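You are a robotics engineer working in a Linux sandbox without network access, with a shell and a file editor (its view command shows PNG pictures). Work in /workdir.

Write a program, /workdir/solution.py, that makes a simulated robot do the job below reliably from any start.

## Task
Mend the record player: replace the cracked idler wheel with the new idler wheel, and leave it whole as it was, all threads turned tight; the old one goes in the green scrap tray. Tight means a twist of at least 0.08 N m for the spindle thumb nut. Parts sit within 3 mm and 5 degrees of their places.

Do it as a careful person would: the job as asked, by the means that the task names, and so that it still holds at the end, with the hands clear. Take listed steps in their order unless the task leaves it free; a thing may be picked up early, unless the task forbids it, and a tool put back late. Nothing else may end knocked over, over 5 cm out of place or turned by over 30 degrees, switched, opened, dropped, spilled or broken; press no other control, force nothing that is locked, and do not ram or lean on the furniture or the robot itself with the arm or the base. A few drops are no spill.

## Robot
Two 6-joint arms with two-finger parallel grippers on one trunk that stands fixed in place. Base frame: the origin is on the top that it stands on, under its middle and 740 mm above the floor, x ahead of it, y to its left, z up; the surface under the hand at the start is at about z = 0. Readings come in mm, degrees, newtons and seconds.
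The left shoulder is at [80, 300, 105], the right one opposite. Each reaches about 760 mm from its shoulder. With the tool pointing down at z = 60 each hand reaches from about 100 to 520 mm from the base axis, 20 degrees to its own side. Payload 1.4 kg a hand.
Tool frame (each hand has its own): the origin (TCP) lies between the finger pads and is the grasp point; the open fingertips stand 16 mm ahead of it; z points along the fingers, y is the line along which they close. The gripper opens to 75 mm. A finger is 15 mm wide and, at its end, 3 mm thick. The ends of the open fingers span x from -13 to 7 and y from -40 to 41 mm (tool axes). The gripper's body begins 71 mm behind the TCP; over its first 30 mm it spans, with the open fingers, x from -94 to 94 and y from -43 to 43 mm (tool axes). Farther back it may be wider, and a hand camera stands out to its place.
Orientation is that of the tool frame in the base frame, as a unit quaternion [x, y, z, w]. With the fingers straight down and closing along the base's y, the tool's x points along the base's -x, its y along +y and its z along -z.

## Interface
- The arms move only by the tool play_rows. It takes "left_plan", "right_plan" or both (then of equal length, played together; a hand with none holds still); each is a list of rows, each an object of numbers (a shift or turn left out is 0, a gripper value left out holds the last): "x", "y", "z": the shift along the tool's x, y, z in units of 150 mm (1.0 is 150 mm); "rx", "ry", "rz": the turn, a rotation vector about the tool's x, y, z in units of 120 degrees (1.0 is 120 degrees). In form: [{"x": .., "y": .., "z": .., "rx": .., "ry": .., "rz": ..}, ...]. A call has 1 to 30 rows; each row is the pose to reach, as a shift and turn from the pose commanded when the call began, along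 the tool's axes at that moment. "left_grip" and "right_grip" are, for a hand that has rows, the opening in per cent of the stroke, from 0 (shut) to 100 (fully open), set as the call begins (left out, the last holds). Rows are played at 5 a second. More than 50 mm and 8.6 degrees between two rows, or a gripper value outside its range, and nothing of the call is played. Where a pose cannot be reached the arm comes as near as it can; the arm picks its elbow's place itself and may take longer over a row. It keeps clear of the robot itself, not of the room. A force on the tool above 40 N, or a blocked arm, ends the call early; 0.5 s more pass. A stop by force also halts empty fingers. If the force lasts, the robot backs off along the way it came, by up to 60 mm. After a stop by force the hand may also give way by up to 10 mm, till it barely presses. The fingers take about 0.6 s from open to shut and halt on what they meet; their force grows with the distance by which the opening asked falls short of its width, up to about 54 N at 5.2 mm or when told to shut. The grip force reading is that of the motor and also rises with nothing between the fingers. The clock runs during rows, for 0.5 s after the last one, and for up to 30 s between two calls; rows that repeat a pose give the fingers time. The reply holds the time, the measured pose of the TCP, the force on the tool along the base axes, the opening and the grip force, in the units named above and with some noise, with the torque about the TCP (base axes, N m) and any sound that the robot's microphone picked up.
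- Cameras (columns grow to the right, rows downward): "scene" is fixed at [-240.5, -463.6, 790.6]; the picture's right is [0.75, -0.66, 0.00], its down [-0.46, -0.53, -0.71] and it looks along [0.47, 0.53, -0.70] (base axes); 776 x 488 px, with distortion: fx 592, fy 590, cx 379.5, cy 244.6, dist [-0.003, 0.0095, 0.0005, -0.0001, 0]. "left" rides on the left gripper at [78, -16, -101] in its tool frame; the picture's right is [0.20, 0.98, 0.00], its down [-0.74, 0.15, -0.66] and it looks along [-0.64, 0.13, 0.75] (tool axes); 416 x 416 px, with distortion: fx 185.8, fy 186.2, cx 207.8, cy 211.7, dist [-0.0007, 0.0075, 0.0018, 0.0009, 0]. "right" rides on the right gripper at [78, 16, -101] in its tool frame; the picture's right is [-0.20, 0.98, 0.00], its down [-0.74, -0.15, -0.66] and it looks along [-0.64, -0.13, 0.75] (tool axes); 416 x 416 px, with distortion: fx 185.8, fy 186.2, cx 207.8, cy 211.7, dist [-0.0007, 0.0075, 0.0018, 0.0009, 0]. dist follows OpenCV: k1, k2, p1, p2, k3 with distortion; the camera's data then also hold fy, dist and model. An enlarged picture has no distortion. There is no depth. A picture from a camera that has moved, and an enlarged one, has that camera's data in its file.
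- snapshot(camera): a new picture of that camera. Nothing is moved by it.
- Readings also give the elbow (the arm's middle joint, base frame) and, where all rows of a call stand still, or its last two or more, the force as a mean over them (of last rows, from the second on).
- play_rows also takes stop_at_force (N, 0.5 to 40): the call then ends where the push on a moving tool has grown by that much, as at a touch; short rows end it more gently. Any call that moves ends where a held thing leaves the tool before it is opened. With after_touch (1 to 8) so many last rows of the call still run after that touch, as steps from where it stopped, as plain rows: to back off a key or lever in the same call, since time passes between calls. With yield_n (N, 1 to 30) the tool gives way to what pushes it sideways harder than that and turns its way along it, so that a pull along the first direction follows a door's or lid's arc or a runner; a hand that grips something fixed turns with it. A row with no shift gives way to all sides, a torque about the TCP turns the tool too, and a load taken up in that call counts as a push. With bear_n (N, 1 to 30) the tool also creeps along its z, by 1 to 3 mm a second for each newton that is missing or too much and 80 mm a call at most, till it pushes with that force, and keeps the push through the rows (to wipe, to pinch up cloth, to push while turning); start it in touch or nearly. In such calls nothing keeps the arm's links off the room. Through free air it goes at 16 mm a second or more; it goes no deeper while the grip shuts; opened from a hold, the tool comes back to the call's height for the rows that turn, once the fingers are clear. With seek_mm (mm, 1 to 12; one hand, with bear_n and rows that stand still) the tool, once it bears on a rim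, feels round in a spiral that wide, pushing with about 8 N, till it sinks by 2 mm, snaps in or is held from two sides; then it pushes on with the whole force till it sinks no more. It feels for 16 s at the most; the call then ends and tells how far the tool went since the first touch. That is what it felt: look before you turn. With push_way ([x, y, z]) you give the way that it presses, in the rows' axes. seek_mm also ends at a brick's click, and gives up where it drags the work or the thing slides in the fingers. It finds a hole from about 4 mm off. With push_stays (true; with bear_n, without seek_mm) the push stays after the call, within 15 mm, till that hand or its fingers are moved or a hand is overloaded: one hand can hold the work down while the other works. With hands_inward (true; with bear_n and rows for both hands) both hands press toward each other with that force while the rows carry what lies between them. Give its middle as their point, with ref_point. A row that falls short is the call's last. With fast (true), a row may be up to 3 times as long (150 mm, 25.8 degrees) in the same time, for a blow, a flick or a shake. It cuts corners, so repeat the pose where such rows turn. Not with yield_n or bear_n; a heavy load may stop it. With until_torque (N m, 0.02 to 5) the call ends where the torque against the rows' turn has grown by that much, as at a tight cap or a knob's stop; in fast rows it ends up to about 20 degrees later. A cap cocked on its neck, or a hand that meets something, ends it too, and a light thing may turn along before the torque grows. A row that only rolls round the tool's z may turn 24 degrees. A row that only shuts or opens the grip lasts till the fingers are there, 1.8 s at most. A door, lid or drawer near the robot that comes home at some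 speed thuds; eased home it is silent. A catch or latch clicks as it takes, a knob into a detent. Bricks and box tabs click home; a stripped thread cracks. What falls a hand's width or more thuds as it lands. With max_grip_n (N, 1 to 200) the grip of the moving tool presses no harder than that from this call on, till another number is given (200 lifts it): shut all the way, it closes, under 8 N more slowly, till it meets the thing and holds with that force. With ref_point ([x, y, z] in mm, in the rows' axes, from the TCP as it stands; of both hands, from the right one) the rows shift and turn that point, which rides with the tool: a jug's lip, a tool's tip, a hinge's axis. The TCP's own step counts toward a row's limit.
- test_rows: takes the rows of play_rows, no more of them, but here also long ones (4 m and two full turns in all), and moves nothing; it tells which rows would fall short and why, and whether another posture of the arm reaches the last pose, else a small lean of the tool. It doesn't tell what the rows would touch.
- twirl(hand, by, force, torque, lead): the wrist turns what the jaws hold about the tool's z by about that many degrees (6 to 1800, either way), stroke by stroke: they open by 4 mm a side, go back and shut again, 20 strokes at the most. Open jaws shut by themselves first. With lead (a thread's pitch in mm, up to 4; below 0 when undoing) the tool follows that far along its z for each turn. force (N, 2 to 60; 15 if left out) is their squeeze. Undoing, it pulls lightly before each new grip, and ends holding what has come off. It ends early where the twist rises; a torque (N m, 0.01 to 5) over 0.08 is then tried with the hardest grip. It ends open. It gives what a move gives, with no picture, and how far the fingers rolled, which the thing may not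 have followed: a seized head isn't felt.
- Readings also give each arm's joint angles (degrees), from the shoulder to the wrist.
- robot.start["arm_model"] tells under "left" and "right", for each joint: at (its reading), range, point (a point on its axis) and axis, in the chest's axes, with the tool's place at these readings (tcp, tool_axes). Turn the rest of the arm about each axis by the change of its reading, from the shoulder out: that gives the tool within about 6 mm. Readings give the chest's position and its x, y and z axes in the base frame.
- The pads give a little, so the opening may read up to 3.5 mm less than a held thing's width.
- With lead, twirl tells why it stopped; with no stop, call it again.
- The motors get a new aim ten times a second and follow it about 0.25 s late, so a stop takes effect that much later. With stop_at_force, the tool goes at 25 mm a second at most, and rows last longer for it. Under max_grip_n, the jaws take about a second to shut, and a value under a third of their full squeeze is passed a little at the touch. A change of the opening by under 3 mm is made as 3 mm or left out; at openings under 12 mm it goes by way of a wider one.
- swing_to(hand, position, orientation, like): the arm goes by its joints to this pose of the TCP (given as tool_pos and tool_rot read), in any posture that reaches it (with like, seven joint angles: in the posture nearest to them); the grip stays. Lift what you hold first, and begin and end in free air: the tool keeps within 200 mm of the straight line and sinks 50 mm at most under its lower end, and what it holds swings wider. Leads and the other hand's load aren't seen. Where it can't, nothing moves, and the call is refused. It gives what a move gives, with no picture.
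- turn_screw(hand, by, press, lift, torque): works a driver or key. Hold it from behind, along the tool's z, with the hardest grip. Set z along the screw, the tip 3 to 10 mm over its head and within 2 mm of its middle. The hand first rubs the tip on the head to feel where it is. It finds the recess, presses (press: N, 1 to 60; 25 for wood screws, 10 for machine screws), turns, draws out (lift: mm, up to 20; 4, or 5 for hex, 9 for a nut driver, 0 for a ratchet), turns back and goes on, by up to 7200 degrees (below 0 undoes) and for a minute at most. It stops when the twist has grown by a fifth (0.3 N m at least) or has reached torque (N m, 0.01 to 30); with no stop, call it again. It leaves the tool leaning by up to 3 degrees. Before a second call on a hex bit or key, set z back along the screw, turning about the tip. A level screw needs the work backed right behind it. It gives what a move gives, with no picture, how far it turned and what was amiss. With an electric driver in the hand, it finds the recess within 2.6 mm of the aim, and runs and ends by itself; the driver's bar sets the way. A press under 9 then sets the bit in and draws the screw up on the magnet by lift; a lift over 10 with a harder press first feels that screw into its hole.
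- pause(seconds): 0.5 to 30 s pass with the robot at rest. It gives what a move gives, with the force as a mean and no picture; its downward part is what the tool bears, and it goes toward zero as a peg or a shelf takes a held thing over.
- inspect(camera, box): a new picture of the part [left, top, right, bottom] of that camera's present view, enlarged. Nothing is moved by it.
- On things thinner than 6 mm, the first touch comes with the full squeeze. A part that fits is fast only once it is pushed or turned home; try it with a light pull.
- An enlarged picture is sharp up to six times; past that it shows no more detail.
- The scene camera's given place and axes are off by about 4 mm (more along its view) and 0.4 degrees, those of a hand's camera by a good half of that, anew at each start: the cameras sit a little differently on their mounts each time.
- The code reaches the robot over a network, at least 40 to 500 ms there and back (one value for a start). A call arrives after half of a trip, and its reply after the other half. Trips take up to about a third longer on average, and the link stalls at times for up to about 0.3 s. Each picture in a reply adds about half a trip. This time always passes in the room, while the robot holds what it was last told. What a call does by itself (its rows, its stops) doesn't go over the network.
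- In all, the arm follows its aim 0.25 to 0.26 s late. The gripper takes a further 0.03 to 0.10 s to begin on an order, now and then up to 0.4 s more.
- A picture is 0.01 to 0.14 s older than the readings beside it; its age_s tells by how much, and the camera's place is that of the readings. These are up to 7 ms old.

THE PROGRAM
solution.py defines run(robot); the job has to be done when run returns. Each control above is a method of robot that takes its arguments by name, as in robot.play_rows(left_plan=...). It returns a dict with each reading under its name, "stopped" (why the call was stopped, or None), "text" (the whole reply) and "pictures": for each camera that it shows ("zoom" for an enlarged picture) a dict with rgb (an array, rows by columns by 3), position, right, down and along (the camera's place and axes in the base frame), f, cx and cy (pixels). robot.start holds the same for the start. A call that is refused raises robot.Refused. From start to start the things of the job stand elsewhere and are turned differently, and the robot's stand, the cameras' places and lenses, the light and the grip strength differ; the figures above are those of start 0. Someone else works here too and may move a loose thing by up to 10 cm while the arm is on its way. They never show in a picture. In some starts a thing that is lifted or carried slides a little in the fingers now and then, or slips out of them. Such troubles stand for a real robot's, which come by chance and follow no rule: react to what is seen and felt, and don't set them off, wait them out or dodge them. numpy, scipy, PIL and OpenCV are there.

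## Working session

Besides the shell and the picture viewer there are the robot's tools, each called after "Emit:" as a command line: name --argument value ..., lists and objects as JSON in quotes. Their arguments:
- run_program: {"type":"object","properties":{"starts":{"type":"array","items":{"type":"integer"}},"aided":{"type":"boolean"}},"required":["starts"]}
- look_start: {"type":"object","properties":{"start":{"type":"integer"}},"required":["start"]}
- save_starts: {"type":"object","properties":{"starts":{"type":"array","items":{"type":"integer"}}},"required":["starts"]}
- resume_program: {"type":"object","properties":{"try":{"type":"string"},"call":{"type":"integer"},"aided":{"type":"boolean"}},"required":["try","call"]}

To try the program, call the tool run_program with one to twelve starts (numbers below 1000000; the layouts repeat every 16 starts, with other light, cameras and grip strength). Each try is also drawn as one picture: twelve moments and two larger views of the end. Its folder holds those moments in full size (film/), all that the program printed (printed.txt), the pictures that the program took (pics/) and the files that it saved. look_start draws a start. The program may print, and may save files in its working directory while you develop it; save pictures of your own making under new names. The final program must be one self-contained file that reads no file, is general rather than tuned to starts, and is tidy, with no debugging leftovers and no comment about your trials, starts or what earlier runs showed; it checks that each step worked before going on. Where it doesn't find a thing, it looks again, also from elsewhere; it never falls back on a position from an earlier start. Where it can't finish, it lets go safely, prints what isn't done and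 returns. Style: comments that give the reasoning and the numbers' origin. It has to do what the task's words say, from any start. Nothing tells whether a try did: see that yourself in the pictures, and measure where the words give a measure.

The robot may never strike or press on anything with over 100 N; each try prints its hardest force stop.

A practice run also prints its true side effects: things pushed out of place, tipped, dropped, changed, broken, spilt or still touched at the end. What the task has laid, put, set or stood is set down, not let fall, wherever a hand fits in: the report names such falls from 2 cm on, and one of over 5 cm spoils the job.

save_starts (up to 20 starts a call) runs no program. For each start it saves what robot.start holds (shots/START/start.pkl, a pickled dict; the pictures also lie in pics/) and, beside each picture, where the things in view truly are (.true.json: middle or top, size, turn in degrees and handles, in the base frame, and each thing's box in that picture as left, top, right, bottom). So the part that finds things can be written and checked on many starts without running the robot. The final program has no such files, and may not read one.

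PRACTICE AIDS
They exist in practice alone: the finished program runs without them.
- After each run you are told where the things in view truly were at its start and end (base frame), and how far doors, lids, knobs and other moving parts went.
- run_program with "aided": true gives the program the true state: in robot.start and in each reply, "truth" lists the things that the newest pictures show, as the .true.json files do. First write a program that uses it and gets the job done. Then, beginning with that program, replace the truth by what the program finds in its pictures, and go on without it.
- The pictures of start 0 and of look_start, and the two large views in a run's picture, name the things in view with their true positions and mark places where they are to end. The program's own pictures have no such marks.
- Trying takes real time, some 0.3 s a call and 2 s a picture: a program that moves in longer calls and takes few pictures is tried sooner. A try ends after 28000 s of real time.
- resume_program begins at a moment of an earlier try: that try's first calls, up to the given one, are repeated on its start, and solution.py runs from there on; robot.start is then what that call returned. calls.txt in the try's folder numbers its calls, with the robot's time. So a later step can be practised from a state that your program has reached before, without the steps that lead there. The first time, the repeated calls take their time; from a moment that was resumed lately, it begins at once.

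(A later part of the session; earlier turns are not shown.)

```bash
cd /workdir && cat src/e_bench.py
```

```text
# ------------------------------------------------------------- what is where on the bench

GOOD_FIT = 0.6  # a right fit meets 80 to 100 % of the edges in view, a wrong one under half
FREE_FIT = 0.75  # a fit that is left free can meet more by catching on a parallel edge
LOOK_HEIGHT = 155  # of the TCP: the fingers clear the player, and the wrist is still upright
# Places to look from when a thing is not where it was, for each hand.
TOURS = {"left": [(240, 90), (250, 230), (270, 330), (160, 130), (330, 40), (200, -20), (380, 220)],
         "right": [(160, -170), (260, -170), (90, -120), (210, -30), (220, 60), (330, -100), (270, -290)]}
FLAT = [np.eye(4)]
ASLANT = [twist([0, 0, 0, *turn]) for tilt in (15, 30, 45) for turn in ring(tilt, 0, range(0, 360, 30))]


class Bench:
    """Keeps track of the player, its parts and the tray, and looks for them."""

    def __init__(self, robot):
        self.robot = robot
        self.arms = {side: Arm(robot, side) for side in ("left", "right")}
        self.nut, self.platter, self.clip, self.old_wheel, self.new_wheel = self.parts = make_parts()
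        self.player = Thing("record player", 190, self.player_outline,
                            border(DECK_X, DECK_Y, DECK_Z, LIGHT, 12), 5, PLAYER_SOLIDS)
        self.player.pose = frame(x=2000)  # in nobody's way until it is found
        self.player_seen = self.player_missed = False
        for part in self.parts[:4]:
            part.pose, part.mounted = self.on_pin(part, part.seat), True
        self.spindle = Thing("spindle", 8, spindle_outline, [arc(3, 0, -YELLOW, 12)], 1.5, [])
        a, b = TRAY_HALF
        walls = [Solid.box((x - 1, x + 1), (1 - b, b - 1), (1, TRAY_TOP - 1)) for x in (2 - a, a - 2)] + \
                [Solid.box((1 - a, a - 1), (y - 1, y + 1), (1, TRAY_TOP - 1)) for y in (2 - b, b - 2)]
        self.tray = Thing("scrap tray", 66, tray_outline, border((-a, a), (-b, b), 15, GREEN, 10), 9, walls)
        self.tray.freedom = (10, 10, 3, 0.1, 0.1, 10)  # its rim alone tells no slope

    # ---- the model

    def player_outline(self, eye):
        edges = deck_outline(eye)
        for part in (self.platter, self.old_wheel, self.new_wheel):
            if part.mounted:
                place = np.array([*part.pin, part.seat])
                shift = np.vstack([place, np.zeros((3, 3))])
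                edges += [arcs + shift for arcs in part.outline(eye - place)]
        return edges

    def on_pin(self, part, height, yaw=0):
        return self.player.pose @ frame(*part.pin, height, yaw - bearing(self.player.pose[:3, 0]))

    def is_over_pin(self, part, pose, within):
        return norm((pose - self.on_pin(part, 0))[:2, 3]) < within

    def is_in_tray(self, part):
        x, y, z = apply(inv(self.tray.pose), part.pose[:3, 3])
        return abs(x) < TRAY_HALF[0] - 10 and abs(y) < TRAY_HALF[1] - 10 and z < TRAY_TOP

    def place_player(self, pose):
        """What is on the player goes along with it."""
        for part in self.parts:
            if part.pose is not None and part.pose[2, 3] > DECK_Z - 10:
                part.pose = pose @ inv(self.player.pose) @ part.pose
        self.player.pose, self.player_seen = pose, True

    def solids(self, but=None):
        return [solid.moved(thing.pose) for thing in (self.player, self.tray, *self.parts)
                if thing.pose is not None and thing is not but for solid in thing.solids]

    def obstacles(self, but=None):
        # The leaflet stands behind the player and behind all that lies about, and leans back by over
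        # 30 degrees; that room is left to it.
        foot = max([apply(self.player.pose, PLAYER_SOLIDS[0].corners)[:, 0].max() + 10] +
                   [part.pose[0, 3] + part.radius + 3 for part in self.parts if part.pose is not None])
        leaflet = Solid([(foot + x, y, z) for x, z in ((0, 0), (155, 270), (300, 0)) for y in (-320, 350)])
        return self.solids(but) + STAND_SOLIDS + [leaflet]

    def blockers(self, arm, view, but=None):
        """All that can hide an edge from a hand's camera, in that camera's frame."""
        in_hand = hand_solids(max(arm.width, arm.part.width) if arm.part else arm.width)
        if arm.part and arm.part is not but:
            in_hand += [solid.moved(arm.hold) for solid in arm.part.solids]
        return [solid.moved(arm.mount) for solid in in_hand] + [solid.moved(view) for solid in self.solids(but)]

    def resting_places(self, thing, places):
        """These places, each at the height of the surface that is there."""
        places = places * [1, 1, 0]
        if not isinstance(thing, Part):
            return places
        if thing is self.platter and thing.mounted:
            return places + [0, 0, thing.seat]
        tops = [(self.player, DECK_X, DECK_Y, DECK_Z)]
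        if self.tray.pose is not None:
            tops.append((self.tray, (-TRAY_HALF[0], TRAY_HALF[0]), (-TRAY_HALF[1], TRAY_HALF[1]), TRAY_FLOOR))
        for support, xs, ys, z in tops:
            x, y, _ = apply(inv(support.pose), places).T
            places[(x > xs[0]) & (x < xs[1]) & (y > ys[0]) & (y < ys[1]), 2] = z
        for part, radius, top in ((self.old_wheel, 20, 8), (self.new_wheel, 20, 8), (self.platter, 78, 26),
                                  (self.platter, 19, 40)):
            if part is not thing and part.pose is not None:
                over = norm(places[:, :2] - part.pose[:2, 3], axis=1) < radius
                places[over, 2] = np.maximum(places[over, 2], part.pose[2, 3] + top)
        return places

    # ---- moving about

    @staticmethod
    def clearance(points, poses, obstacles):
        """How near to any obstacle these points come, which ride with the tool."""
        points = np.vstack([apply(pose, points) for pose in poses])
        # What lies wholly below the hand is what it works on, not something in its way.
        return min((solid.distance(points).min() for solid in obstacles
                    if solid.corners[:, 2].max() > points[:, 2].min() - 2), default=np.inf)

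    @staticmethod
    def turns(arm, pose_for):
        """The poses pose_for(yaw) that the wrist can roll to, each with a small cost for that."""
        outward = arm.outward(pose_for(0))
        return [(abs(roll) / 60, pose_for(outward + roll)) for roll in range(-100, 101, 10)]

    def best_pose(self, arm, choices, opening, but=None):
        """Of these pairs of cost and pose, the pose with the most room for its cost, or None."""
        points, obstacles, ranked = hand_points(opening), self.obstacles(but), []
        for cost, pose in choices:
            room = self.clearance(points, [pose, raised(pose, 25)], obstacles)
            if room > 0:
                ranked.append((cost - min(room, 12), pose))  # more room than 12 mm is no gain
        for margin in (10, 3):  # for what the readings are off by, and what later looks will correct
            for _, pose in sorted(ranked, key=lambda choice: choice[0]):
                above = raised(pose, np.clip(LOOK_HEIGHT - pose[2, 3], 0, 30))
                if arm.reaches(pose) and arm.gets_through([*self.way(arm, above, opening), pose], margin):
                    LOG("  turn %.0f slope %.0f" % (arm.roll(pose), 180 - slope(pose)), "room %.1f" % -_, margin) #dev
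                    return pose
        return None

    def way(self, arm, goal, opening):
        """The corners of a way to a pose, no higher than needed, so that a slip is a short fall."""
        start, points = arm.pose, hand_points(max(arm.width, opening))
        if arm.part:
            underside = [ring(radius, 0, np.linspace(0, 360, int(radius) + 2))
                         for radius in np.arange(arm.part.radius, 0, -5)]
            points = np.vstack([points, apply(arm.hold, np.vstack(underside))])
        # The arm stretches and folds only at bearings that pass the trunk by 15 cm.
        detour = [arm.swung(end, 72) for end in (start, goal)
                  if abs(arm.outward(end)) > 78 and norm((start - goal)[:2, 3]) > 60]
        obstacles = self.obstacles()
        for height in np.r_[np.arange(max(start[2, 3], goal[2, 3]), 170, 8), 172]:
            corners = [raised(pose, height - pose[2, 3]) for pose in (start, *detour, goal)]
            level = corners[:1] + [pose for leg in zip(corners, corners[1:]) for pose in arm.between(*leg, step=12)]
            if self.clearance(points, [raised(pose, -9) for pose in level], obstacles) > 3:
                break
        return [corner for corner in corners if min(norm(arm.gap(corner, end)) for end in (start, goal)) > 1] + [goal]

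    def travel(self, arm, goal, opening=None):
        arm.move(*self.way(arm, goal, opening or 0), opening=opening)

    def withdraw(self, but=None):
        for arm in self.arms.values():
            if arm is not but and norm((arm.pose - arm.home)[:3, 3]) > 40:
                self.travel(arm, arm.home)

    def look_from(self, arm, place):
        """Takes the camera over a place, or as near as is comfortable; False if the arm cannot."""
        foot, place = arm.pivots[0, :2], arm.swung(frame(*place), 76)[:2, 3]
        radius = norm(place - foot)
        place = foot + (place - foot) * np.clip(radius, 175, 410) / radius
        lean = 15 if radius > 340 else 0  # far out, the wrist cannot hold the hand upright
        height = max(LOOK_HEIGHT, SPINDLE_TOP + 12 + arm.hold[2, 3]) if arm.part else LOOK_HEIGHT
        pose = self.best_pose(arm, self.turns(arm, lambda yaw: frame(*place, height) @ hand_frame(yaw, lean)), STROKE)
        if pose is not None:
            self.travel(arm, pose, None if arm.part else STROKE)
        return pose is not None

    # ---- seeing

    def fit_player(self, arm, picture, guess, rough):
        """Refines the player's pose in the camera's frame.  Returns it, and how well it fits."""
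        blockers = self.blockers(arm, guess @ inv(self.player.pose))
        spread = (15, 15, 15, 4, 4, 4) if rough else (3, 3, 3, 0.7, 0.7, 0.7)
        # A wide search can catch on the wrong one of parallel edges, so a narrow one competes.
        seen, share = max((fit(picture, guess, self.player.outline, blockers, spread, reaches)
                           for reaches in ((16, 12, 8, 5, 3, 3), (8, 5, 3, 3), (4, 3, 2.5))), key=lambda found: found[1])
        # The platter fits at any yaw, so the deck has to bear the pose out by itself.
        blockers = self.blockers(arm, seen @ inv(self.player.pose))
        deck = fit(picture, seen, deck_outline, blockers, (0.3,) * 3 + (0.1,) * 3, (5,))[1]
        LOG("  player", arm.side, "share %.2f %.2f" % (share, deck), untwist(inv(arm.mount) @ guess @ inv(seen) @ arm.mount), pic=picture, T=seen, mount=arm.mount, w=arm.width, state=[p.mounted for p in self.parts], held=arm.part and arm.part.name, hold=arm.hold) #dev
        # The leaflet shows the player too, but upright and on the bench there is only the real one.
        pose = inv(arm.view) @ seen
        return seen, min(share, deck) if slope(pose) < 12 and abs(pose[2, 3]) < 35 else 0

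    def player_guesses(self, arm, picture):
        """Poses in the camera's frame at which the player may be."""
        below, yaws = arm.pose[:3, 3] * [1, 1, 0], self.attitudes_of(self.player)
        if not self.platter.mounted:
            yield arm.view @ self.player.pose
            yield from (arm.view @ pose for pose, _ in scan(picture, arm.view, self.player, grid(below, 140, 4), yaws))
            return
        # The round platter is found whatever the yaw, and with it the arm's errors; that leaves only the yaw.
        in_hand = [solid.moved(arm.mount) for solid in hand_solids(arm.width)]
        for hub, _ in scan(picture, arm.view, self.platter, grid(below + [0, 0, self.platter.seat], 160, 4), FLAT):
            seen, share = fit(picture, arm.view @ hub, platter_outline, in_hand, (15, 15, 15, 4, 4, 0.01),
                              (20, 16, 12, 8, 5, 3, 3))
            view = seen @ frame(z=-self.platter.seat)
            if share > 0.5:  # the nut hides a part of the hub
                yield from (view @ pose for pose, _ in scan(picture, view, self.player, np.zeros((1, 3)), yaws))

    def find_player(self, arm):
        """Returns the tool's true pose in the player's frame, from wherever that was found."""
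        for place in self.lookouts(self.platter if self.platter.mounted else self.player, arm):
            if self.look_from(arm, place):
                picture = arm.picture()
                seen, share = max((self.fit_player(arm, picture, guess, rough=True)
                                   for guess in self.player_guesses(arm, picture)),
                                  key=lambda found: found[1], default=(None, 0))
                if share > GOOD_FIT:
                    self.player_missed = False
                    return inv(seen) @ arm.mount
        raise Trouble("the record player is not to be found")

    def survey(self):
        """Finds the player and, from three looks with each hand, tells its place from the arms' errors."""
        looks = []
        self.withdraw()

        def misfit(unknown):
            offsets = dict(zip(self.arms.values(), unknown[3:].reshape(2, 6)))
            gaps = [arm.gap(arm.forward(joints + offsets[arm])[0], frame(*unknown[:2], 0, unknown[2]) @ tool)
                    for arm, joints, tool in looks]
            # A look is good to 1 mm and 0.4 degrees; the joints are off by some 2 degrees.
            return np.r_[np.ravel(gaps / np.array([1] * 3 + [0.4] * 3)), unknown[3:] / 2]

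        for side, rolls, lean in (("left", (70, -70), 0), ("right", (-55, 45), 15)):
            arm = self.arms[side]
            for roll in (None, *rolls):
                if roll is None:
                    tool = self.find_player(arm)
                    over = frame(*arm.pose[:2, 3], LOOK_HEIGHT)
                else:
                    self.travel(arm, over @ hand_frame(arm.outward(over) + roll, lean))
                    seen, share = self.fit_player(arm, arm.picture(), arm.view @ self.player.pose, rough=True)
                    if share <= FREE_FIT:
                        continue
                    tool = inv(seen) @ arm.mount
                looks.append((arm, arm.joints, tool))
                rough = arm.pose @ inv(tool)
                solved = least_squares(misfit, np.r_[rough[:2, 3], bearing(rough[:3, 0]), np.zeros(12)])
                self.place_player(frame(*solved.x[:2], 0, solved.x[2]))
                arm.is_really_at(self.player.pose @ tool)
                LOG("survey", solved.x, "worst %.1f" % np.abs(solved.fun).max()) #dev
            self.travel(arm, arm.home)
        if np.abs(solved.fun).max() > 6:
            raise Setback("the record player moved between the looks")
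        for arm, offset in zip(self.arms.values(), solved.x[3:].reshape(2, 6)):
            arm.offset = arm.surveyed = offset

    def regain_player(self, arm):
        """Looks for the player anew."""
        tool = self.find_player(arm)
        pose = arm.pose @ inv(tool)
        moved = untwist(inv(self.player.pose) @ pose)
        # Up to 6 mm and 2 degrees may be the arm's own error; beyond that the player was moved.
        if norm(moved[:2]) > 6 or abs(moved[5]) > 2:
            self.place_player(frame(*pose[:2, 3], 0, bearing(pose[:3, 0])))
        arm.is_really_at(self.player.pose @ tool)

    def look(self, arm):
        """Corrects the arm's pose by the player."""
        picture = arm.picture()
        for rough in (False, True):
            seen, share = self.fit_player(arm, picture, arm.view @ self.player.pose, rough)
            if share > (FREE_FIT if rough else GOOD_FIT):
                return arm.is_really_at(self.player.pose @ inv(seen) @ arm.mount)
        self.player_missed = True
        raise Setback("the record player is not where it was")

    def fit_thing(self, arm, thing, guess, spread, search):
        """Fits a thing in an enlarged picture, within `search` mm of a guess.  Its pose, and how well it fits."""
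        picture = arm.picture(apply(guess, (0, 0, 5)), thing.radius + search + 4)
        pixel_mm = apply(arm.view, guess[:3, 3])[2] / picture.focal[0]
        blockers = self.blockers(arm, arm.view, but=thing)
        places = grid(guess[:3, 3], search, max(1, thing.gap / 4))
        starts = [guess] + [pose for pose, _ in scan(picture, arm.view, thing, places, [attitude(guess)])[:1]]
        reaches = np.maximum(np.array([3, 2, 1.3, 1, 1]) * max(1, thing.radius / 25) / pixel_mm, 3)
        # An outline is true to 0.1 mm however large the picture, so enlarging must not outweigh the guess.
        spread = np.multiply(spread, pixel_mm / 0.4)
        seen, share = max((fit(picture, arm.view @ start, thing.outline, blockers, spread, reaches)
                           for start in starts), key=lambda found: found[1])
        pose = inv(arm.view) @ seen
        LOG("  measure", thing.name, "share %.2f" % share, arm.gap(guess, pose), pic=picture, T=seen, mount=arm.mount, w=arm.width, name=thing.name, view=arm.view, held=arm.part is thing) #dev
        return pose, share

    def measure(self, arm, thing, guess, spread, search):
        pose, share = self.fit_thing(arm, thing, guess, spread, search)
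        return pose if share > GOOD_FIT else None

    def locate(self, arm, thing, search=12):
        """Measures a resting thing anew.  False if it is not there."""
        on_player = thing.pose[2, 3] > DECK_Z - 10 and not thing.propped
        if on_player:
            self.look(arm)
        spread = (10, 10, 0.2, 0.1, 0.1, 0.01) if on_player else thing.freedom
        pose = self.measure(arm, thing, thing.pose, spread, search)
        if pose is not None:
            # Where it lies flat at a known height, what the picture adds to that is the arm's error.
            thing.pose = pose if thing.propped else frame(*pose[:2, 3], thing.pose[2, 3], bearing(pose[:3, 0]))
            arm.is_really_at(thing.pose @ inv(pose) @ arm.pose)
        return pose is not None

    def is_on_pin(self, arm, part, heights):
        """Looks for a part on its pin, near each of these heights, and measures how high it sits."""
        self.look(arm)
        for height in heights:
            pose = self.measure(arm, part, self.on_pin(part, height), (part.play, part.play, 5, 0.3, 0.3, 0.01), 1)
            if pose is not None and self.is_over_pin(part, pose, 3) and part.seat - 2 < pose[2, 3] < part.entry:
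                part.pose, part.mounted, part.propped = self.on_pin(part, pose[2, 3]), True, False
                return True
        return False

    def find_spindle(self, arm):
        """A look goes mostly by the platter, which has a millimetre of play; the tip itself is exact."""
        self.look(arm)
        pose = self.measure(arm, self.spindle, self.player.pose @ frame(*SPINDLE, SPINDLE_TOP), (3, 3) + (0.01,) * 4, 2)
        if pose is not None:
            self.nut.pin = apply(inv(self.player.pose), pose[:3, 3])[:2]
        LOG("spindle", self.nut.pin) #dev

    def check_hold(self, arm):
        """Measures how the part now lies in the fingers, where it may have slid."""
        part = arm.part
        pose = self.measure(arm, part, arm.pose @ arm.hold, (1, 1, 1, 1, 1, 0.01), 8)
        if pose is not None:
            arm.hold = inv(arm.pose) @ pose
            LOG("  hold", (inv(arm.hold))[:3, 3], "slope %.1f" % slope(pose)) #dev
        return pose is not None

    def scene_guesses(self, thing):
        """Where the fixed camera sees something like it."""
        lens = Picture(self.robot.start["pictures"]["scene"])
        places = grid((220, 0, 0), 400, max(2.5, thing.gap / 2))
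        places = places[(places[:, 0] > -40) & (places[:, 0] < 460)]
        pixels = lens.pixels(apply(inv(lens.pose), places))
        box = np.r_[pixels.min(0).clip(0), np.minimum(pixels.max(0), lens.size)]
        picture = Picture(self.robot.inspect(camera="scene", box=box.tolist())["pictures"]["zoom"])
        found = scan(picture, inv(picture.pose), thing, self.resting_places(thing, places), self.attitudes_of(thing))
        LOG("  scene", thing.name, [(p[:3, 3].round(), round(float(s), 2)) for p, s in found]) #dev
        return [pose[:3, 3] for pose, score in found if score > 0.6]

    def attitudes_of(self, thing):
        if thing is self.tray:
            return [frame(yaw=yaw) for yaw in range(0, 180, 15)]
        if thing is self.player:
            yaws = bearing(thing.pose[:3, 0]) + np.arange(-36, 37, 3) if self.player_seen else range(0, 360, 2)
            return [frame(yaw=yaw) for yaw in yaws]
        return FLAT

    def lookouts(self, thing, arm):
        """Places to look from: where it last was, where the fixed camera has it, then all about."""
        if thing.pose is not None and self.player_seen:
            yield thing.pose[:3, 3]
        yield from self.scene_guesses(thing)
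        yield from (np.array([x, y, 0]) for x, y in TOURS[arm.side])

    def sightings(self, arm, thing, place):
        """Poses round a place at which the hand's camera sees something like it."""
        picture, eye = arm.picture(), inv(arm.view)[:3, 3]
        places = self.resting_places(thing, grid(place, 160, max(1.5, thing.gap / 2)))
        found = scan(picture, arm.view, thing, places, self.attitudes_of(thing))
        LOG("  find", thing.name, place, [(p[:3, 3].round(), round(float(s), 2)) for p, s in found]) #dev
        yield from (pose for pose, score in found if score > 0.45)
        # A wide part that fell may be propped up on something, at any height along the line of sight.
        for flat, _ in found if thing in (self.platter, self.old_wheel, self.new_wheel) else ():
            places = np.vstack([grid(eye + share * (flat[:3, 3] - eye), thing.radius / 2, thing.gap / 2)
                                for share in (0.7, 0.8, 0.9, 1, 1.1)])
            aslant = scan(picture, arm.view, thing, places, ASLANT)
            LOG("  aslant", [(p[:3, 3].round(), round(slope(p)), round(float(s), 2)) for p, s in aslant[:1]]) #dev
            yield from (pose for pose, score in aslant[:1] if score > 0.6)

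    def spot(self, arm, thing, place):
        """The pose round a place that fits best in a close look, or None."""
        best, least = None, GOOD_FIT
        for guess in self.sightings(arm, thing, place):
            spread = (10, 10, 10, 8, 8, 0.01) if slope(guess) > 1 else thing.freedom
            pose, share = self.fit_thing(arm, thing, guess, spread, 6)
            # The spindle's brass boss looks much like the clip, but that place is taken.
            if share > least and all(solid.distance(apply(pose, (0, 0, 5))) > 0 for solid in self.solids(but=thing)):
                best, least = pose, share
            if least > FREE_FIT:
                break
        return best

    def find(self, arm, thing):
        """Searches for a loose thing until a close look confirms it."""
        for place in self.lookouts(thing, arm):
            pose = self.spot(arm, thing, place) if self.look_from(arm, place) else None
            if pose is not None:
                flat = frame(*self.resting_places(thing, pose[None, :3, 3])[0], bearing(pose[:3, 0]))
                thing.propped = slope(pose) > 3 or abs(pose - flat)[2, 3] > 8  # more than the arm's errors
                thing.pose = pose if thing.propped else flat
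                LOG("  found", thing.name, thing.pose[:3, 3], "slope %.1f" % slope(thing.pose)) #dev
                return
        raise Trouble(f"the {thing.name} is not to be found")
```

```bash
cd /workdir && cat src/f_job.py
```

```text
# ------------------------------------------------------------------------------ the job

STROKE_ROLL = 100  # the wrist rolls 118 degrees either way; the rest is for its errors
TIGHT = 0.25       # N m: the 0.08 asked for, and what friction and noise add to the reading at most
STROKES = 24       # twice what the thread's six turns take
ATTEMPTS = 8
PARKING = {"left": (240, 270), "right": (160, -130)}  # open bench on each arm's side of the player


class Job(Bench):
    """The steps of the repair.  Each can be begun again from whatever a setback left."""

    # ---- taking and putting down

    @staticmethod
    def grasp_pose(part, hand):
        """The hand, turned as it is, with its pads on the part and its lowest corner at the height for that."""
        hand = inv(part.pose) @ hand
        lowest = apply(hand, [(x, 0, FINGERTIP) for x in (-6, 7)])[:, 2].min()
        return part.pose @ frame(*-apply(hand, PAD)[:2], part.tips - lowest) @ hand

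    def choose_grasp(self, arm, part, opening):
        """Beside the robot or the leaflet there is room only at another lean.  What has failed comes last."""
        choices, tilt = [], attitude(part.pose) @ frame(yaw=-bearing(part.pose[:3, 0]))
        for lean in np.unique((part.lean + np.arange(-40, 26, 5)).clip(-30, 30)):
            for cost, pose in self.turns(arm, lambda yaw: self.grasp_pose(part, tilt @ hand_frame(yaw, lean))):
                cost += 3 * (lean != part.lean) + abs(lean - part.lean) / 5
                cost += 5 * sum(norm(arm.gap(pose, tried)) < 30 for tried in part.tried)
                cost += 20 * abs(pose[2, 1])  # the hand comes straight down, so both fingers should be level
                if slope(pose) > 144:  # leaning by more, its body would meet the bench
                    choices.append((cost, pose))
        pose = self.best_pose(arm, choices, opening, but=part)
        if pose is None:
            raise Setback(f"the {part.name} is out of reach")
        return pose

    def close_on(self, arm, part):
        arm.shut(part.squeeze)
        LOG("shut", part.name, arm.width) #dev
        if not part.width - 4.5 < arm.width < part.width + 2:
            raise Setback(f"the fingers did not close on the {part.name}")

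    def confirm(self, arm, thing, search=12):
        if not self.locate(arm, thing, search):
            raise Setback(f"the {thing.name} is not where it was")

    def grip(self, arm, part):
        """Grips a part where it rests, and measures how it is held."""
        opening = min(STROKE, part.width + 18)
        if not part.mounted:
            self.find(arm, part)
        hand = self.choose_grasp(arm, part, opening)
        part.tried.append(hand)
        self.travel(arm, raised(hand, 30), opening)
        self.confirm(arm, part, search=20)
        arm.move(raised(self.grasp_pose(part, hand), 12), step=10)
        self.confirm(arm, part)
        for _ in range(4):
            arm.approach(self.grasp_pose(part, hand))
            self.confirm(arm, part)
            gap = arm.gap(arm.pose, self.grasp_pose(part, hand))
            LOG("reach", gap) #dev
            if norm(gap[:2]) < 1.5 and abs(gap[2]) < 1.2:
                break
        if norm(gap[:3]) > 4:
            raise Setback(f"the hand does not get to the {part.name}")
        self.close_on(arm, part)
        part.tried.clear()
        # While it still rests, its height is known, so one picture fixes how it is held.
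        self.locate(arm, part, search=6)
        self.take_up(arm, part)

    def take_up(self, arm, part):
        arm.part, arm.hold, arm.trim = part, inv(arm.pose) @ part.pose, np.zeros(6)
        part.pose, part.mounted, part.propped = None, False, False
        LOG("  hold", (inv(arm.hold))[:3, 3]) #dev

    def height_of_load(self, arm):
        return (arm.pose @ arm.hold)[2, 3]

    def pick(self, part):
        """Has a part in its hand, lifted clear of its pin.  Returns that arm."""
        arm = self.arms[part.side]
        if arm.part is not part:
            self.grip(arm, part)
            self.lift(arm)
        return arm

    def pick_squarely(self, part):
        """Fitting needs the usual grip; a part held at another lean is put down in the open and taken anew."""
        arm = self.pick(part)
        if abs(np.degrees(np.arcsin(-arm.hold[0, 2])) - part.lean) > 4:
            self.park(arm, self.free_place(arm, part.radius))
        return self.pick(part)

    def lift(self, arm):
        part, start, height = arm.part, arm.pose, self.height_of_load(arm)
        on_pin = self.is_over_pin(part, start @ arm.hold, 5) and height > DECK_Z
        rise = max(part.entry + 10 - height if on_pin else 0, min(15, LOOK_HEIGHT - start[2, 3]), 0)
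        for extra in (0, 12):  # 10 N more for a clip that sits tight
            arm.move(raised(start, rise + extra), step=5)
            LOG("lifted %.1f of %.1f" % (self.height_of_load(arm) - height, rise)) #dev
            if not on_pin or self.height_of_load(arm) > min(height + rise - 8, part.entry):
                return
        self.let_go(arm)
        raise Setback(f"the {part.name} does not come off")

    def load_at(self, arm, place, yaw):
        """The tool's pose that has the load upright at a place."""
        heading = bearing(inv(arm.hold)[:3, 1]) - 90
        return frame(*place, yaw - heading) @ inv(arm.hold)

    def bring(self, arm, place, above):
        """Carries the load over a place.  Returns a yaw with room to let go there, or None."""
        arm.offset = arm.surveyed  # what the last look added to that holds only where it was taken
        pose = self.best_pose(arm, self.turns(arm, lambda yaw: self.load_at(arm, place, yaw)), arm.part.width + 12)
        if pose is None:
            return None
        self.travel(arm, raised(pose, above))
        return arm.outward(pose) + arm.roll(pose)

    def press(self, arm, goal, lag):
        """Lowers the hand toward a goal and past it, until it is held `lag` mm behind its command.

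        The arm is a spring of about 0.8 N/mm, which tells a touch better than the force readings."""
        depth = lag + 2
        for _ in range(4):
            arm.move(raised(goal, -depth), step=4)
            behind = arm.pose[2, 3] - (goal[2, 3] - depth)
            LOG("press %.1f" % depth, "behind %.1f" % behind, "load z %.1f" % self.height_of_load(arm), arm.reply.get("heard"), arm.reply[arm.side + "_wrist_force"]) #dev
            if behind > lag:
                return
            depth += lag + 2 - behind
        raise Setback(f"the {arm.part.name} found nothing to rest on")

    def let_go(self, arm):
        part = arm.part
        arm.relax()
        pose = arm.pose @ arm.hold
        arm.open(part.width + 12)
        part.pose = frame(*pose[:3, 3], bearing(pose[:3, 0]))

    def set_down(self, arm, place, yaw):
        part = arm.part
        self.check_hold(arm)
        goal = self.load_at(arm, place, yaw)
        arm.move(raised(goal, 8), step=12)
        self.press(arm, goal, 4.5)
        self.let_go(arm)
        part.pose[2, 3] = place[2]
        arm.move(raised(arm.pose, 30), step=8)

    def park(self, arm, place):
        yaw = self.bring(arm, place, 20)
        if yaw is None:
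            raise Trouble(f"there is no place to put the {arm.part.name} down")
        if place[2] > DECK_Z - 10:
            self.look(arm)
        self.set_down(arm, place, yaw)

    def free_place(self, arm, radius, taken=()):
        """The roomiest place on the bench before an arm."""
        places = grid((*PARKING[arm.side], 16), 100, 5)
        room = np.min([solid.distance(places) for solid in self.obstacles() + list(taken)], 0) - radius
        # A part may overhang the bench's edge, but its middle keeps well back from it.
        room = np.minimum(room, BENCH_LEFT - 25 - radius / 4 - places[:, 1])
        # Near the arm's foot or the trunk, the hand would meet the robot itself.
        for centre in (arm.pivots[0, :2], (0, 0)):
            room = np.minimum(room, norm(places[:, :2] - centre, axis=1) - 160)
        return places[room.argmax()] * [1, 1, 0]

    # ---- fitting a part on its pin

    def start_on_pin(self, arm, yaw, bite):
        """Gets the load's bore `bite` mm onto its pin."""
        part = arm.part
        # The pins' tips guide it in from 1.5 mm off.  After two misses it tries all round.
        for aside in ((0, 0), (0, 0), (1.2, 0), (-1.2, 0), (0, 1.2), (0, -1.2), (2.2, 0), (-2.2, 0)):
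            def at(height):
                return self.load_at(arm, apply(self.on_pin(part, height, yaw), (*aside, 0)), yaw)

            self.watch_load(arm)
            for _ in range(5):
                arm.approach(at(part.entry + 4))
                self.watch_load(arm)
                gap = arm.gap(arm.pose @ arm.hold, at(part.entry + 4) @ arm.hold)
                LOG("align", gap) #dev
                if norm(gap[:2]) < 0.8:
                    break
            arm.move(at(part.entry - 8), step=2)
            self.watch_load(arm)
            LOG("entered %.1f" % (part.entry - self.height_of_load(arm)), arm.gap(arm.pose @ arm.hold, at(0) @ arm.hold)[[0, 1, 3, 4]]) #dev
            if self.height_of_load(arm) < part.entry - bite and self.is_over_pin(part, arm.pose @ arm.hold, 2.5):
                return
            arm.move(at(part.entry + 12), step=5)
        raise Setback(f"the {part.name} does not go on")

    def watch_load(self, arm):
        self.look(arm)
        self.check_hold(arm)

    def fit_part(self, arm, part, snaps=False):
        """Puts a part on its pin, presses it home, and looks."""
        seat = self.on_pin(part, part.seat)[:3, 3]
        if part.mounted:
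            if part.pose[2, 3] < part.seat + 2 and not snaps:
                return
            self.grip(arm, part)
            yaw = arm.outward(arm.pose) + arm.roll(arm.pose)
        else:
            yaw = self.bring(self.pick_squarely(part), seat, part.entry + 14 - part.seat)
            if yaw is None:
                self.park(arm, self.free_place(arm, part.radius))
                raise Setback(f"the {part.name} needs another grip")
            self.start_on_pin(arm, yaw, 3.5)
        arm.heard = ""
        for lag in (22, 32) if snaps else (5,):  # for the clip some 20 N and, if need be, 28 N
            if "snap" not in arm.heard:
                self.press(arm, self.load_at(arm, seat, yaw), lag)
        self.let_go(arm)
        arm.move(raised(arm.pose, 15), step=8)
        if not self.is_on_pin(arm, part, [part.pose[2, 3], part.seat]) or part.pose[2, 3] > part.seat + 2:
            raise Setback(f"the {part.name} is not home")
        LOG("seated %.1f" % (part.pose[2, 3] - part.seat), arm.heard) #dev
        part.pose = self.on_pin(part, part.seat)

    # ---- the thumb nut

    def nut_pose(self, roll, rise=0):
        hand = hand_frame(self.arms["left"].outward(self.nut.pose) + roll, 0)
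        return raised(self.grasp_pose(self.nut, hand), rise)

    def see_nut(self, arm):
        if not self.is_on_pin(arm, self.nut, [self.nut.pose[2, 3]]):
            self.nut.mounted = False
            raise Setback("the thumb nut is not on the spindle")

    def grip_nut(self, arm, roll):
        """Rolls the open hand round to one end of a stroke and grips the nut on the spindle."""
        arm.play([arm.aim] + arm.aims_through([self.nut_pose(roll, 7)], turn=24), opening=44, fast=True)
        for _ in range(3):
            arm.approach(self.nut_pose(roll))
            self.see_nut(arm)
            gap = arm.gap(arm.pose, self.nut_pose(roll))
            LOG("at nut z %.2f" % self.nut.pose[2, 3], gap) #dev
            # Any lower and the fingertips would take the platter's hub with them.
            if norm(gap[:2]) < 2 and -2.5 < gap[2] < 2:
                break
        self.close_on(arm, self.nut)

    def come_to_nut(self, arm, roll):
        self.travel(arm, self.nut_pose(roll, 25), 44)
        self.look(arm)

    def unscrew(self, arm):
        nut = self.nut
        self.come_to_nut(arm, -STROKE_ROLL)
        for _ in range(STROKES):
            self.grip_nut(arm, -STROKE_ROLL)
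            hold = inv(arm.pose) @ nut.pose
            arm.play(arm.aims_through([self.nut_pose(STROKE_ROLL, 0.5)], turn=20), fast=True)
            if nut.pose[2, 3] < nut.seat + 4.3:  # the thread is 6 mm long
                continue
            # A pull of some 10 N: a free nut follows it by 9 mm, one on its thread by what the pads give.
            before = arm.pose
            arm.move(raised(before, 11), step=6)
            LOG("pull %.1f" % (arm.pose[2, 3] - before[2, 3]), arm.reply["left_wrist_force"]) #dev
            if arm.pose[2, 3] - before[2, 3] > 6.5:
                nut.pose = arm.pose @ hold
                self.take_up(arm, nut)
                return self.lift(arm)
            arm.relax()
        raise Trouble("the thumb nut does not come off")

    def start_nut(self, arm):
        nut = self.nut
        # From this high the camera sees the spindle's tip under the nut.
        top = self.on_pin(nut, SPINDLE_TOP + 30)
        yaw = arm.outward(top) + STROKE_ROLL
        self.pick_squarely(nut)
        arm.offset = arm.surveyed
        self.travel(arm, self.load_at(arm, top[:3, 3], yaw))
        self.find_spindle(arm)
        self.start_on_pin(arm, yaw, 1.2)
        nut.pose, nut.mounted, arm.part = self.on_pin(nut, self.height_of_load(arm)), True, None
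        arm.relax()

    def stroke(self, arm, feeling):
        """Turns the gripped nut down by one stroke.  Returns after how many degrees it stalled, if it did.

        On a seated nut the pads slip from knurl to knurl, 45 degrees apart, and bear a twist only on the
        way up each.  So the twist is read at rest after every 18 degrees, and not left to a torque stop."""
        push = (arm.pose - self.nut_pose(STROKE_ROLL))[2, 3] - 3.5  # some 3 N make the thread catch
        aims = arm.aims_through([self.nut_pose(STROKE_ROLL, push), self.nut_pose(-STROKE_ROLL, push)], turn=20)
        for piece in [aims[:2], *([aim] for aim in aims[2:])] if feeling else [aims]:
            stopped = arm.play(piece, fast=True)
            LOG("stroke", stopped, "roll %.0f" % arm.roll(arm.pose), "twist %.2f" % arm.reply["left_wrist_torque"][2], arm.width) #dev
            if arm.reply[arm.side + "_wrist_torque"][2] > TIGHT:
                return STROKE_ROLL - arm.roll(arm.pose)
            if stopped:
                break
        return None

    def turn_home(self, arm):
        """Screws the gripped nut down until it stalls, and from a fresh grip stalls again at once."""
        nut, stalled = self.nut, False
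        for _ in range(STROKES):
            stall = self.stroke(arm, feeling=stalled or nut.pose[2, 3] < nut.seat + 1.2)
            arm.relax()
            if stalled and stall is not None and stall < 60:
                return True
            stalled = stall is not None
            self.grip_nut(arm, STROKE_ROLL)
        return False

    # ---- the steps

    def get_ready(self):
        for arm in self.arms.values():
            arm.swing(arm.solve(arm.home, arm.joints))
            arm.open(STROKE)
            arm.calibrate()
            LOG("mount", untwist(inv(inv(arm.lens.pose) @ arm.forward(Arm(self.robot, arm.side).joints)[0]) @ arm.mount)) #dev

    def remove_nut(self, arm):
        if self.nut.mounted:
            self.unscrew(arm)
        for_platter = Solid.drum(self.platter.radius, (0, 40), self.free_place(arm, self.platter.radius))
        self.park(self.pick(self.nut), self.free_place(arm, self.nut.radius, [for_platter]))

    def remove_platter(self, arm):
        self.park(self.pick(self.platter), self.free_place(arm, self.platter.radius))

    def remove_clip(self, arm):
        # It waits on the deck, from where it cannot fall far, out of the right hand's way.
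        self.park(self.pick(self.clip), apply(self.player.pose, (-35, -40, DECK_Z)))

    def scrap_old_wheel(self, arm):
        wheel = self.old_wheel
        self.find(arm, self.tray)
        if not wheel.mounted and arm.part is not wheel:
            self.find(arm, wheel)
            if self.is_in_tray(wheel):
                return
        yaw = self.bring(self.pick(wheel), apply(self.tray.pose, (0, 0, TRAY_FLOOR)), 40)
        if yaw is None:
            raise Setback("the hand has no room over the scrap tray")
        self.confirm(arm, self.tray, search=25)
        self.set_down(arm, apply(self.tray.pose, (0, 0, TRAY_FLOOR)), yaw)
        self.confirm(arm, wheel)
        if not self.is_in_tray(wheel):
            raise Setback("the cracked wheel is not in the scrap tray")

    def fit_new_wheel(self, arm):
        self.fit_part(arm, self.new_wheel)

    def fit_clip(self, arm):
        self.fit_part(arm, self.clip, snaps=True)

    def fit_platter(self, arm):
        self.fit_part(arm, self.platter)

    def screw_on(self, arm):
        if self.nut.mounted:
            self.come_to_nut(arm, STROKE_ROLL)
            self.grip_nut(arm, STROKE_ROLL)
        else:
            self.start_nut(arm)
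            CHECKPOINT(self, "nut entered") #dev
        tight = self.turn_home(arm)
        arm.open(44)
        arm.move(raised(arm.pose, 15), step=8)
        self.see_nut(arm)
        LOG("nut ends at %.2f" % self.nut.pose[2, 3], tight) #dev
        if self.nut.pose[2, 3] > self.nut.seat + 2.5:  # it is cocked, or has not caught the thread
            self.unscrew(arm)
            raise Setback("the thumb nut does not go home")
        if not tight:
            raise Trouble("the thumb nut does not come tight")

    # ---- seeing it through

    def back_off(self, arm):
        """Frees a hand from whatever it is at, keeping its load if it still has one."""
        arm.recover()
        if arm.part:
            arm.shut(arm.part.squeeze)
            self.lift(arm)
        else:
            if arm.width > 5:  # it may be shut on something
                arm.open(min(arm.width + 12, STROKE))
            arm.move(raised(arm.pose, np.clip(LOOK_HEIGHT - arm.pose[2, 3], 0, 35)), step=8)
        arm.recover()
        arm.offset = arm.surveyed

    def take_stock(self, arm):
        """After a setback: a part that got loose has either slid down its pin or lies about."""
        loose = [part for part in self.parts if part.pose is not None and not part.mounted]
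        at_pin = [part for part in loose if self.is_over_pin(part, part.pose, 12)]
        for part in loose:
            part.pose = frame(*self.resting_places(part, part.pose[None, :3, 3])[0])
        if at_pin or self.player_missed:
            self.regain_player(arm)
        for part in at_pin:
            self.is_on_pin(arm, part, part.seat + np.array([0, 3, 6]))

    def persist(self, step, arm):
        """Does a step with one arm, or with both if that is None, and repeats it after a setback."""
        for attempt in range(ATTEMPTS):
            try:
                if arm is None:
                    return step()
                if attempt:
                    self.back_off(arm)
                    self.take_stock(arm)
                self.withdraw(but=arm)
                return step(arm)
            except (Setback, self.robot.Refused) as setback:
                LOG("SETBACK", setback) #dev
                reason = setback
        raise Trouble(reason)

    def give_up(self, arm):
        """Puts down what the hand holds and takes it out of the way."""
        for _ in range(3):
            try:
                self.back_off(arm)
                if arm.part:
                    self.park(arm, self.free_place(arm, arm.part.radius))
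                return self.travel(arm, arm.home)
            except (Setback, Trouble, self.robot.Refused) as trouble:
                print(f"The {arm.side} hand is not clear yet: {trouble}.")

    def mend(self, first=0):
        left, right = self.arms.values()
        steps = [("get the hands ready", self.get_ready, None),
                 ("find the record player", self.survey, None),
                 ("take the thumb nut off", self.remove_nut, left),
                 ("take the platter off", self.remove_platter, left),
                 ("take the idler clip off", self.remove_clip, left),
                 ("put the cracked wheel into the scrap tray", self.scrap_old_wheel, right),
                 ("fit the new wheel", self.fit_new_wheel, right),
                 ("fit the idler clip", self.fit_clip, left),
                 ("fit the platter", self.fit_platter, left),
                 ("screw the thumb nut tight", self.screw_on, left),
                 ("take the hands clear", self.withdraw, None)]
        for done, (_, step, arm) in enumerate(steps):
            if done < first: continue #dev
            CHECKPOINT(self, done) #dev
            try:
                self.persist(step, arm)
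            except Trouble as trouble:
                print(f"Stopped, since {trouble}.  Not done: {'; '.join(name for name, _, _ in steps[done:])}.")
                for hand in [arm] if arm else [left, right]:
                    self.give_up(hand)
                return
        print("The record player is mended.")


def run(robot):
    Job(robot).mend()
```

```bash
cd /workdir; ls runs; cat dev/inj.sh dev/lg.sh
```

```text
002_start0
003_start0
004_start0
004_start15
004_start9
005_start0
006_start0
006_start1
006_start2
006_start4
006_start5
006_start6
006_start7
006_start9
007_start0
008_start0
009_start0
010_start0
011_start0
012_start0
013_start0
013_start2
013_start9
014_start0
014_start2
014_start9
015_start9
016_start9
017_start0
017_start2
017_start4
017_start9
018_start0
018_start2
018_start4
018_start9
019_start0
019_start1
019_start2
019_start3
019_start5
019_start6
019_start7
019_start9
020_start2
020_start4
020_start6
020_start7
021_start0
022_start17
022_start2
022_start20
022_start24
022_start26
022_start27
022_start28
022_start29
022_start30
022_start31
022_start6
022_start7
023_start17
023_start24
023_start28
023_start31
024_start17
024_start24
024_start28
024_start31
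024_start33
024_start38
025_start33
025_start34
025_start35
025_start36
025_start37
025_start39
025_start40
025_start41
025_start42
025_start43
025_start44
025_start45
026_start43
026_start48
026_start49
026_start50
026_start51
026_start52
026_start60
026_start63
027_start36
027_start40
027_start51
027_start60
028_start64
028_start65
028_start66
028_start67
028_start70
028_start71
028_start73
028_start78
# inj.sh RUNPREFIX : injected slips and what came of them
for d in /workdir/runs/$1*; do echo "== ${d##*/}"; grep -E "INJECT|truth|SETBACK|found|Error" $d/log.txt | grep -v "injected slip" | sed 's/[][(),]/ /g; s/\.[0-9]* / /g; s/\.[0-9]*$//' | awk '/INJECT/{printf "\n%s %s I(%d,%d,%d)", $1, $4, $(NF-2), $(NF-1), $NF; inj=1; next} /truth/{printf " T(%s,%s,%s/%s)", $4,$5,$6,$7; next} /found/{ if(inj) printf " F(%d,%d,%d/%d)", $(NF-4),$(NF-3),$(NF-2),$NF; inj=0; next} {n=$1;$1="";$2="";$3=""; printf " !%s%s", n, substr($0,1,45); inj=1}' | tr -s ' '; echo; tail -1 $d/printed.txt | cut -c1-70; done
# lg.sh RUN from_call to_call [extra grep -v pattern]
awk -v a=$2 -v b=${3:-99999} '$1+0>=a && $1+0<=b && $2 ~ /s$/' /workdir/runs/$1/log.txt | grep -v "${4:-zzzz}" | sed 's/array//g; s/  */ /g; s/\[ /[/g; s/ \]/]/g; s/share //; s/measure/m/' | cut -c1-${W:-140}
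```

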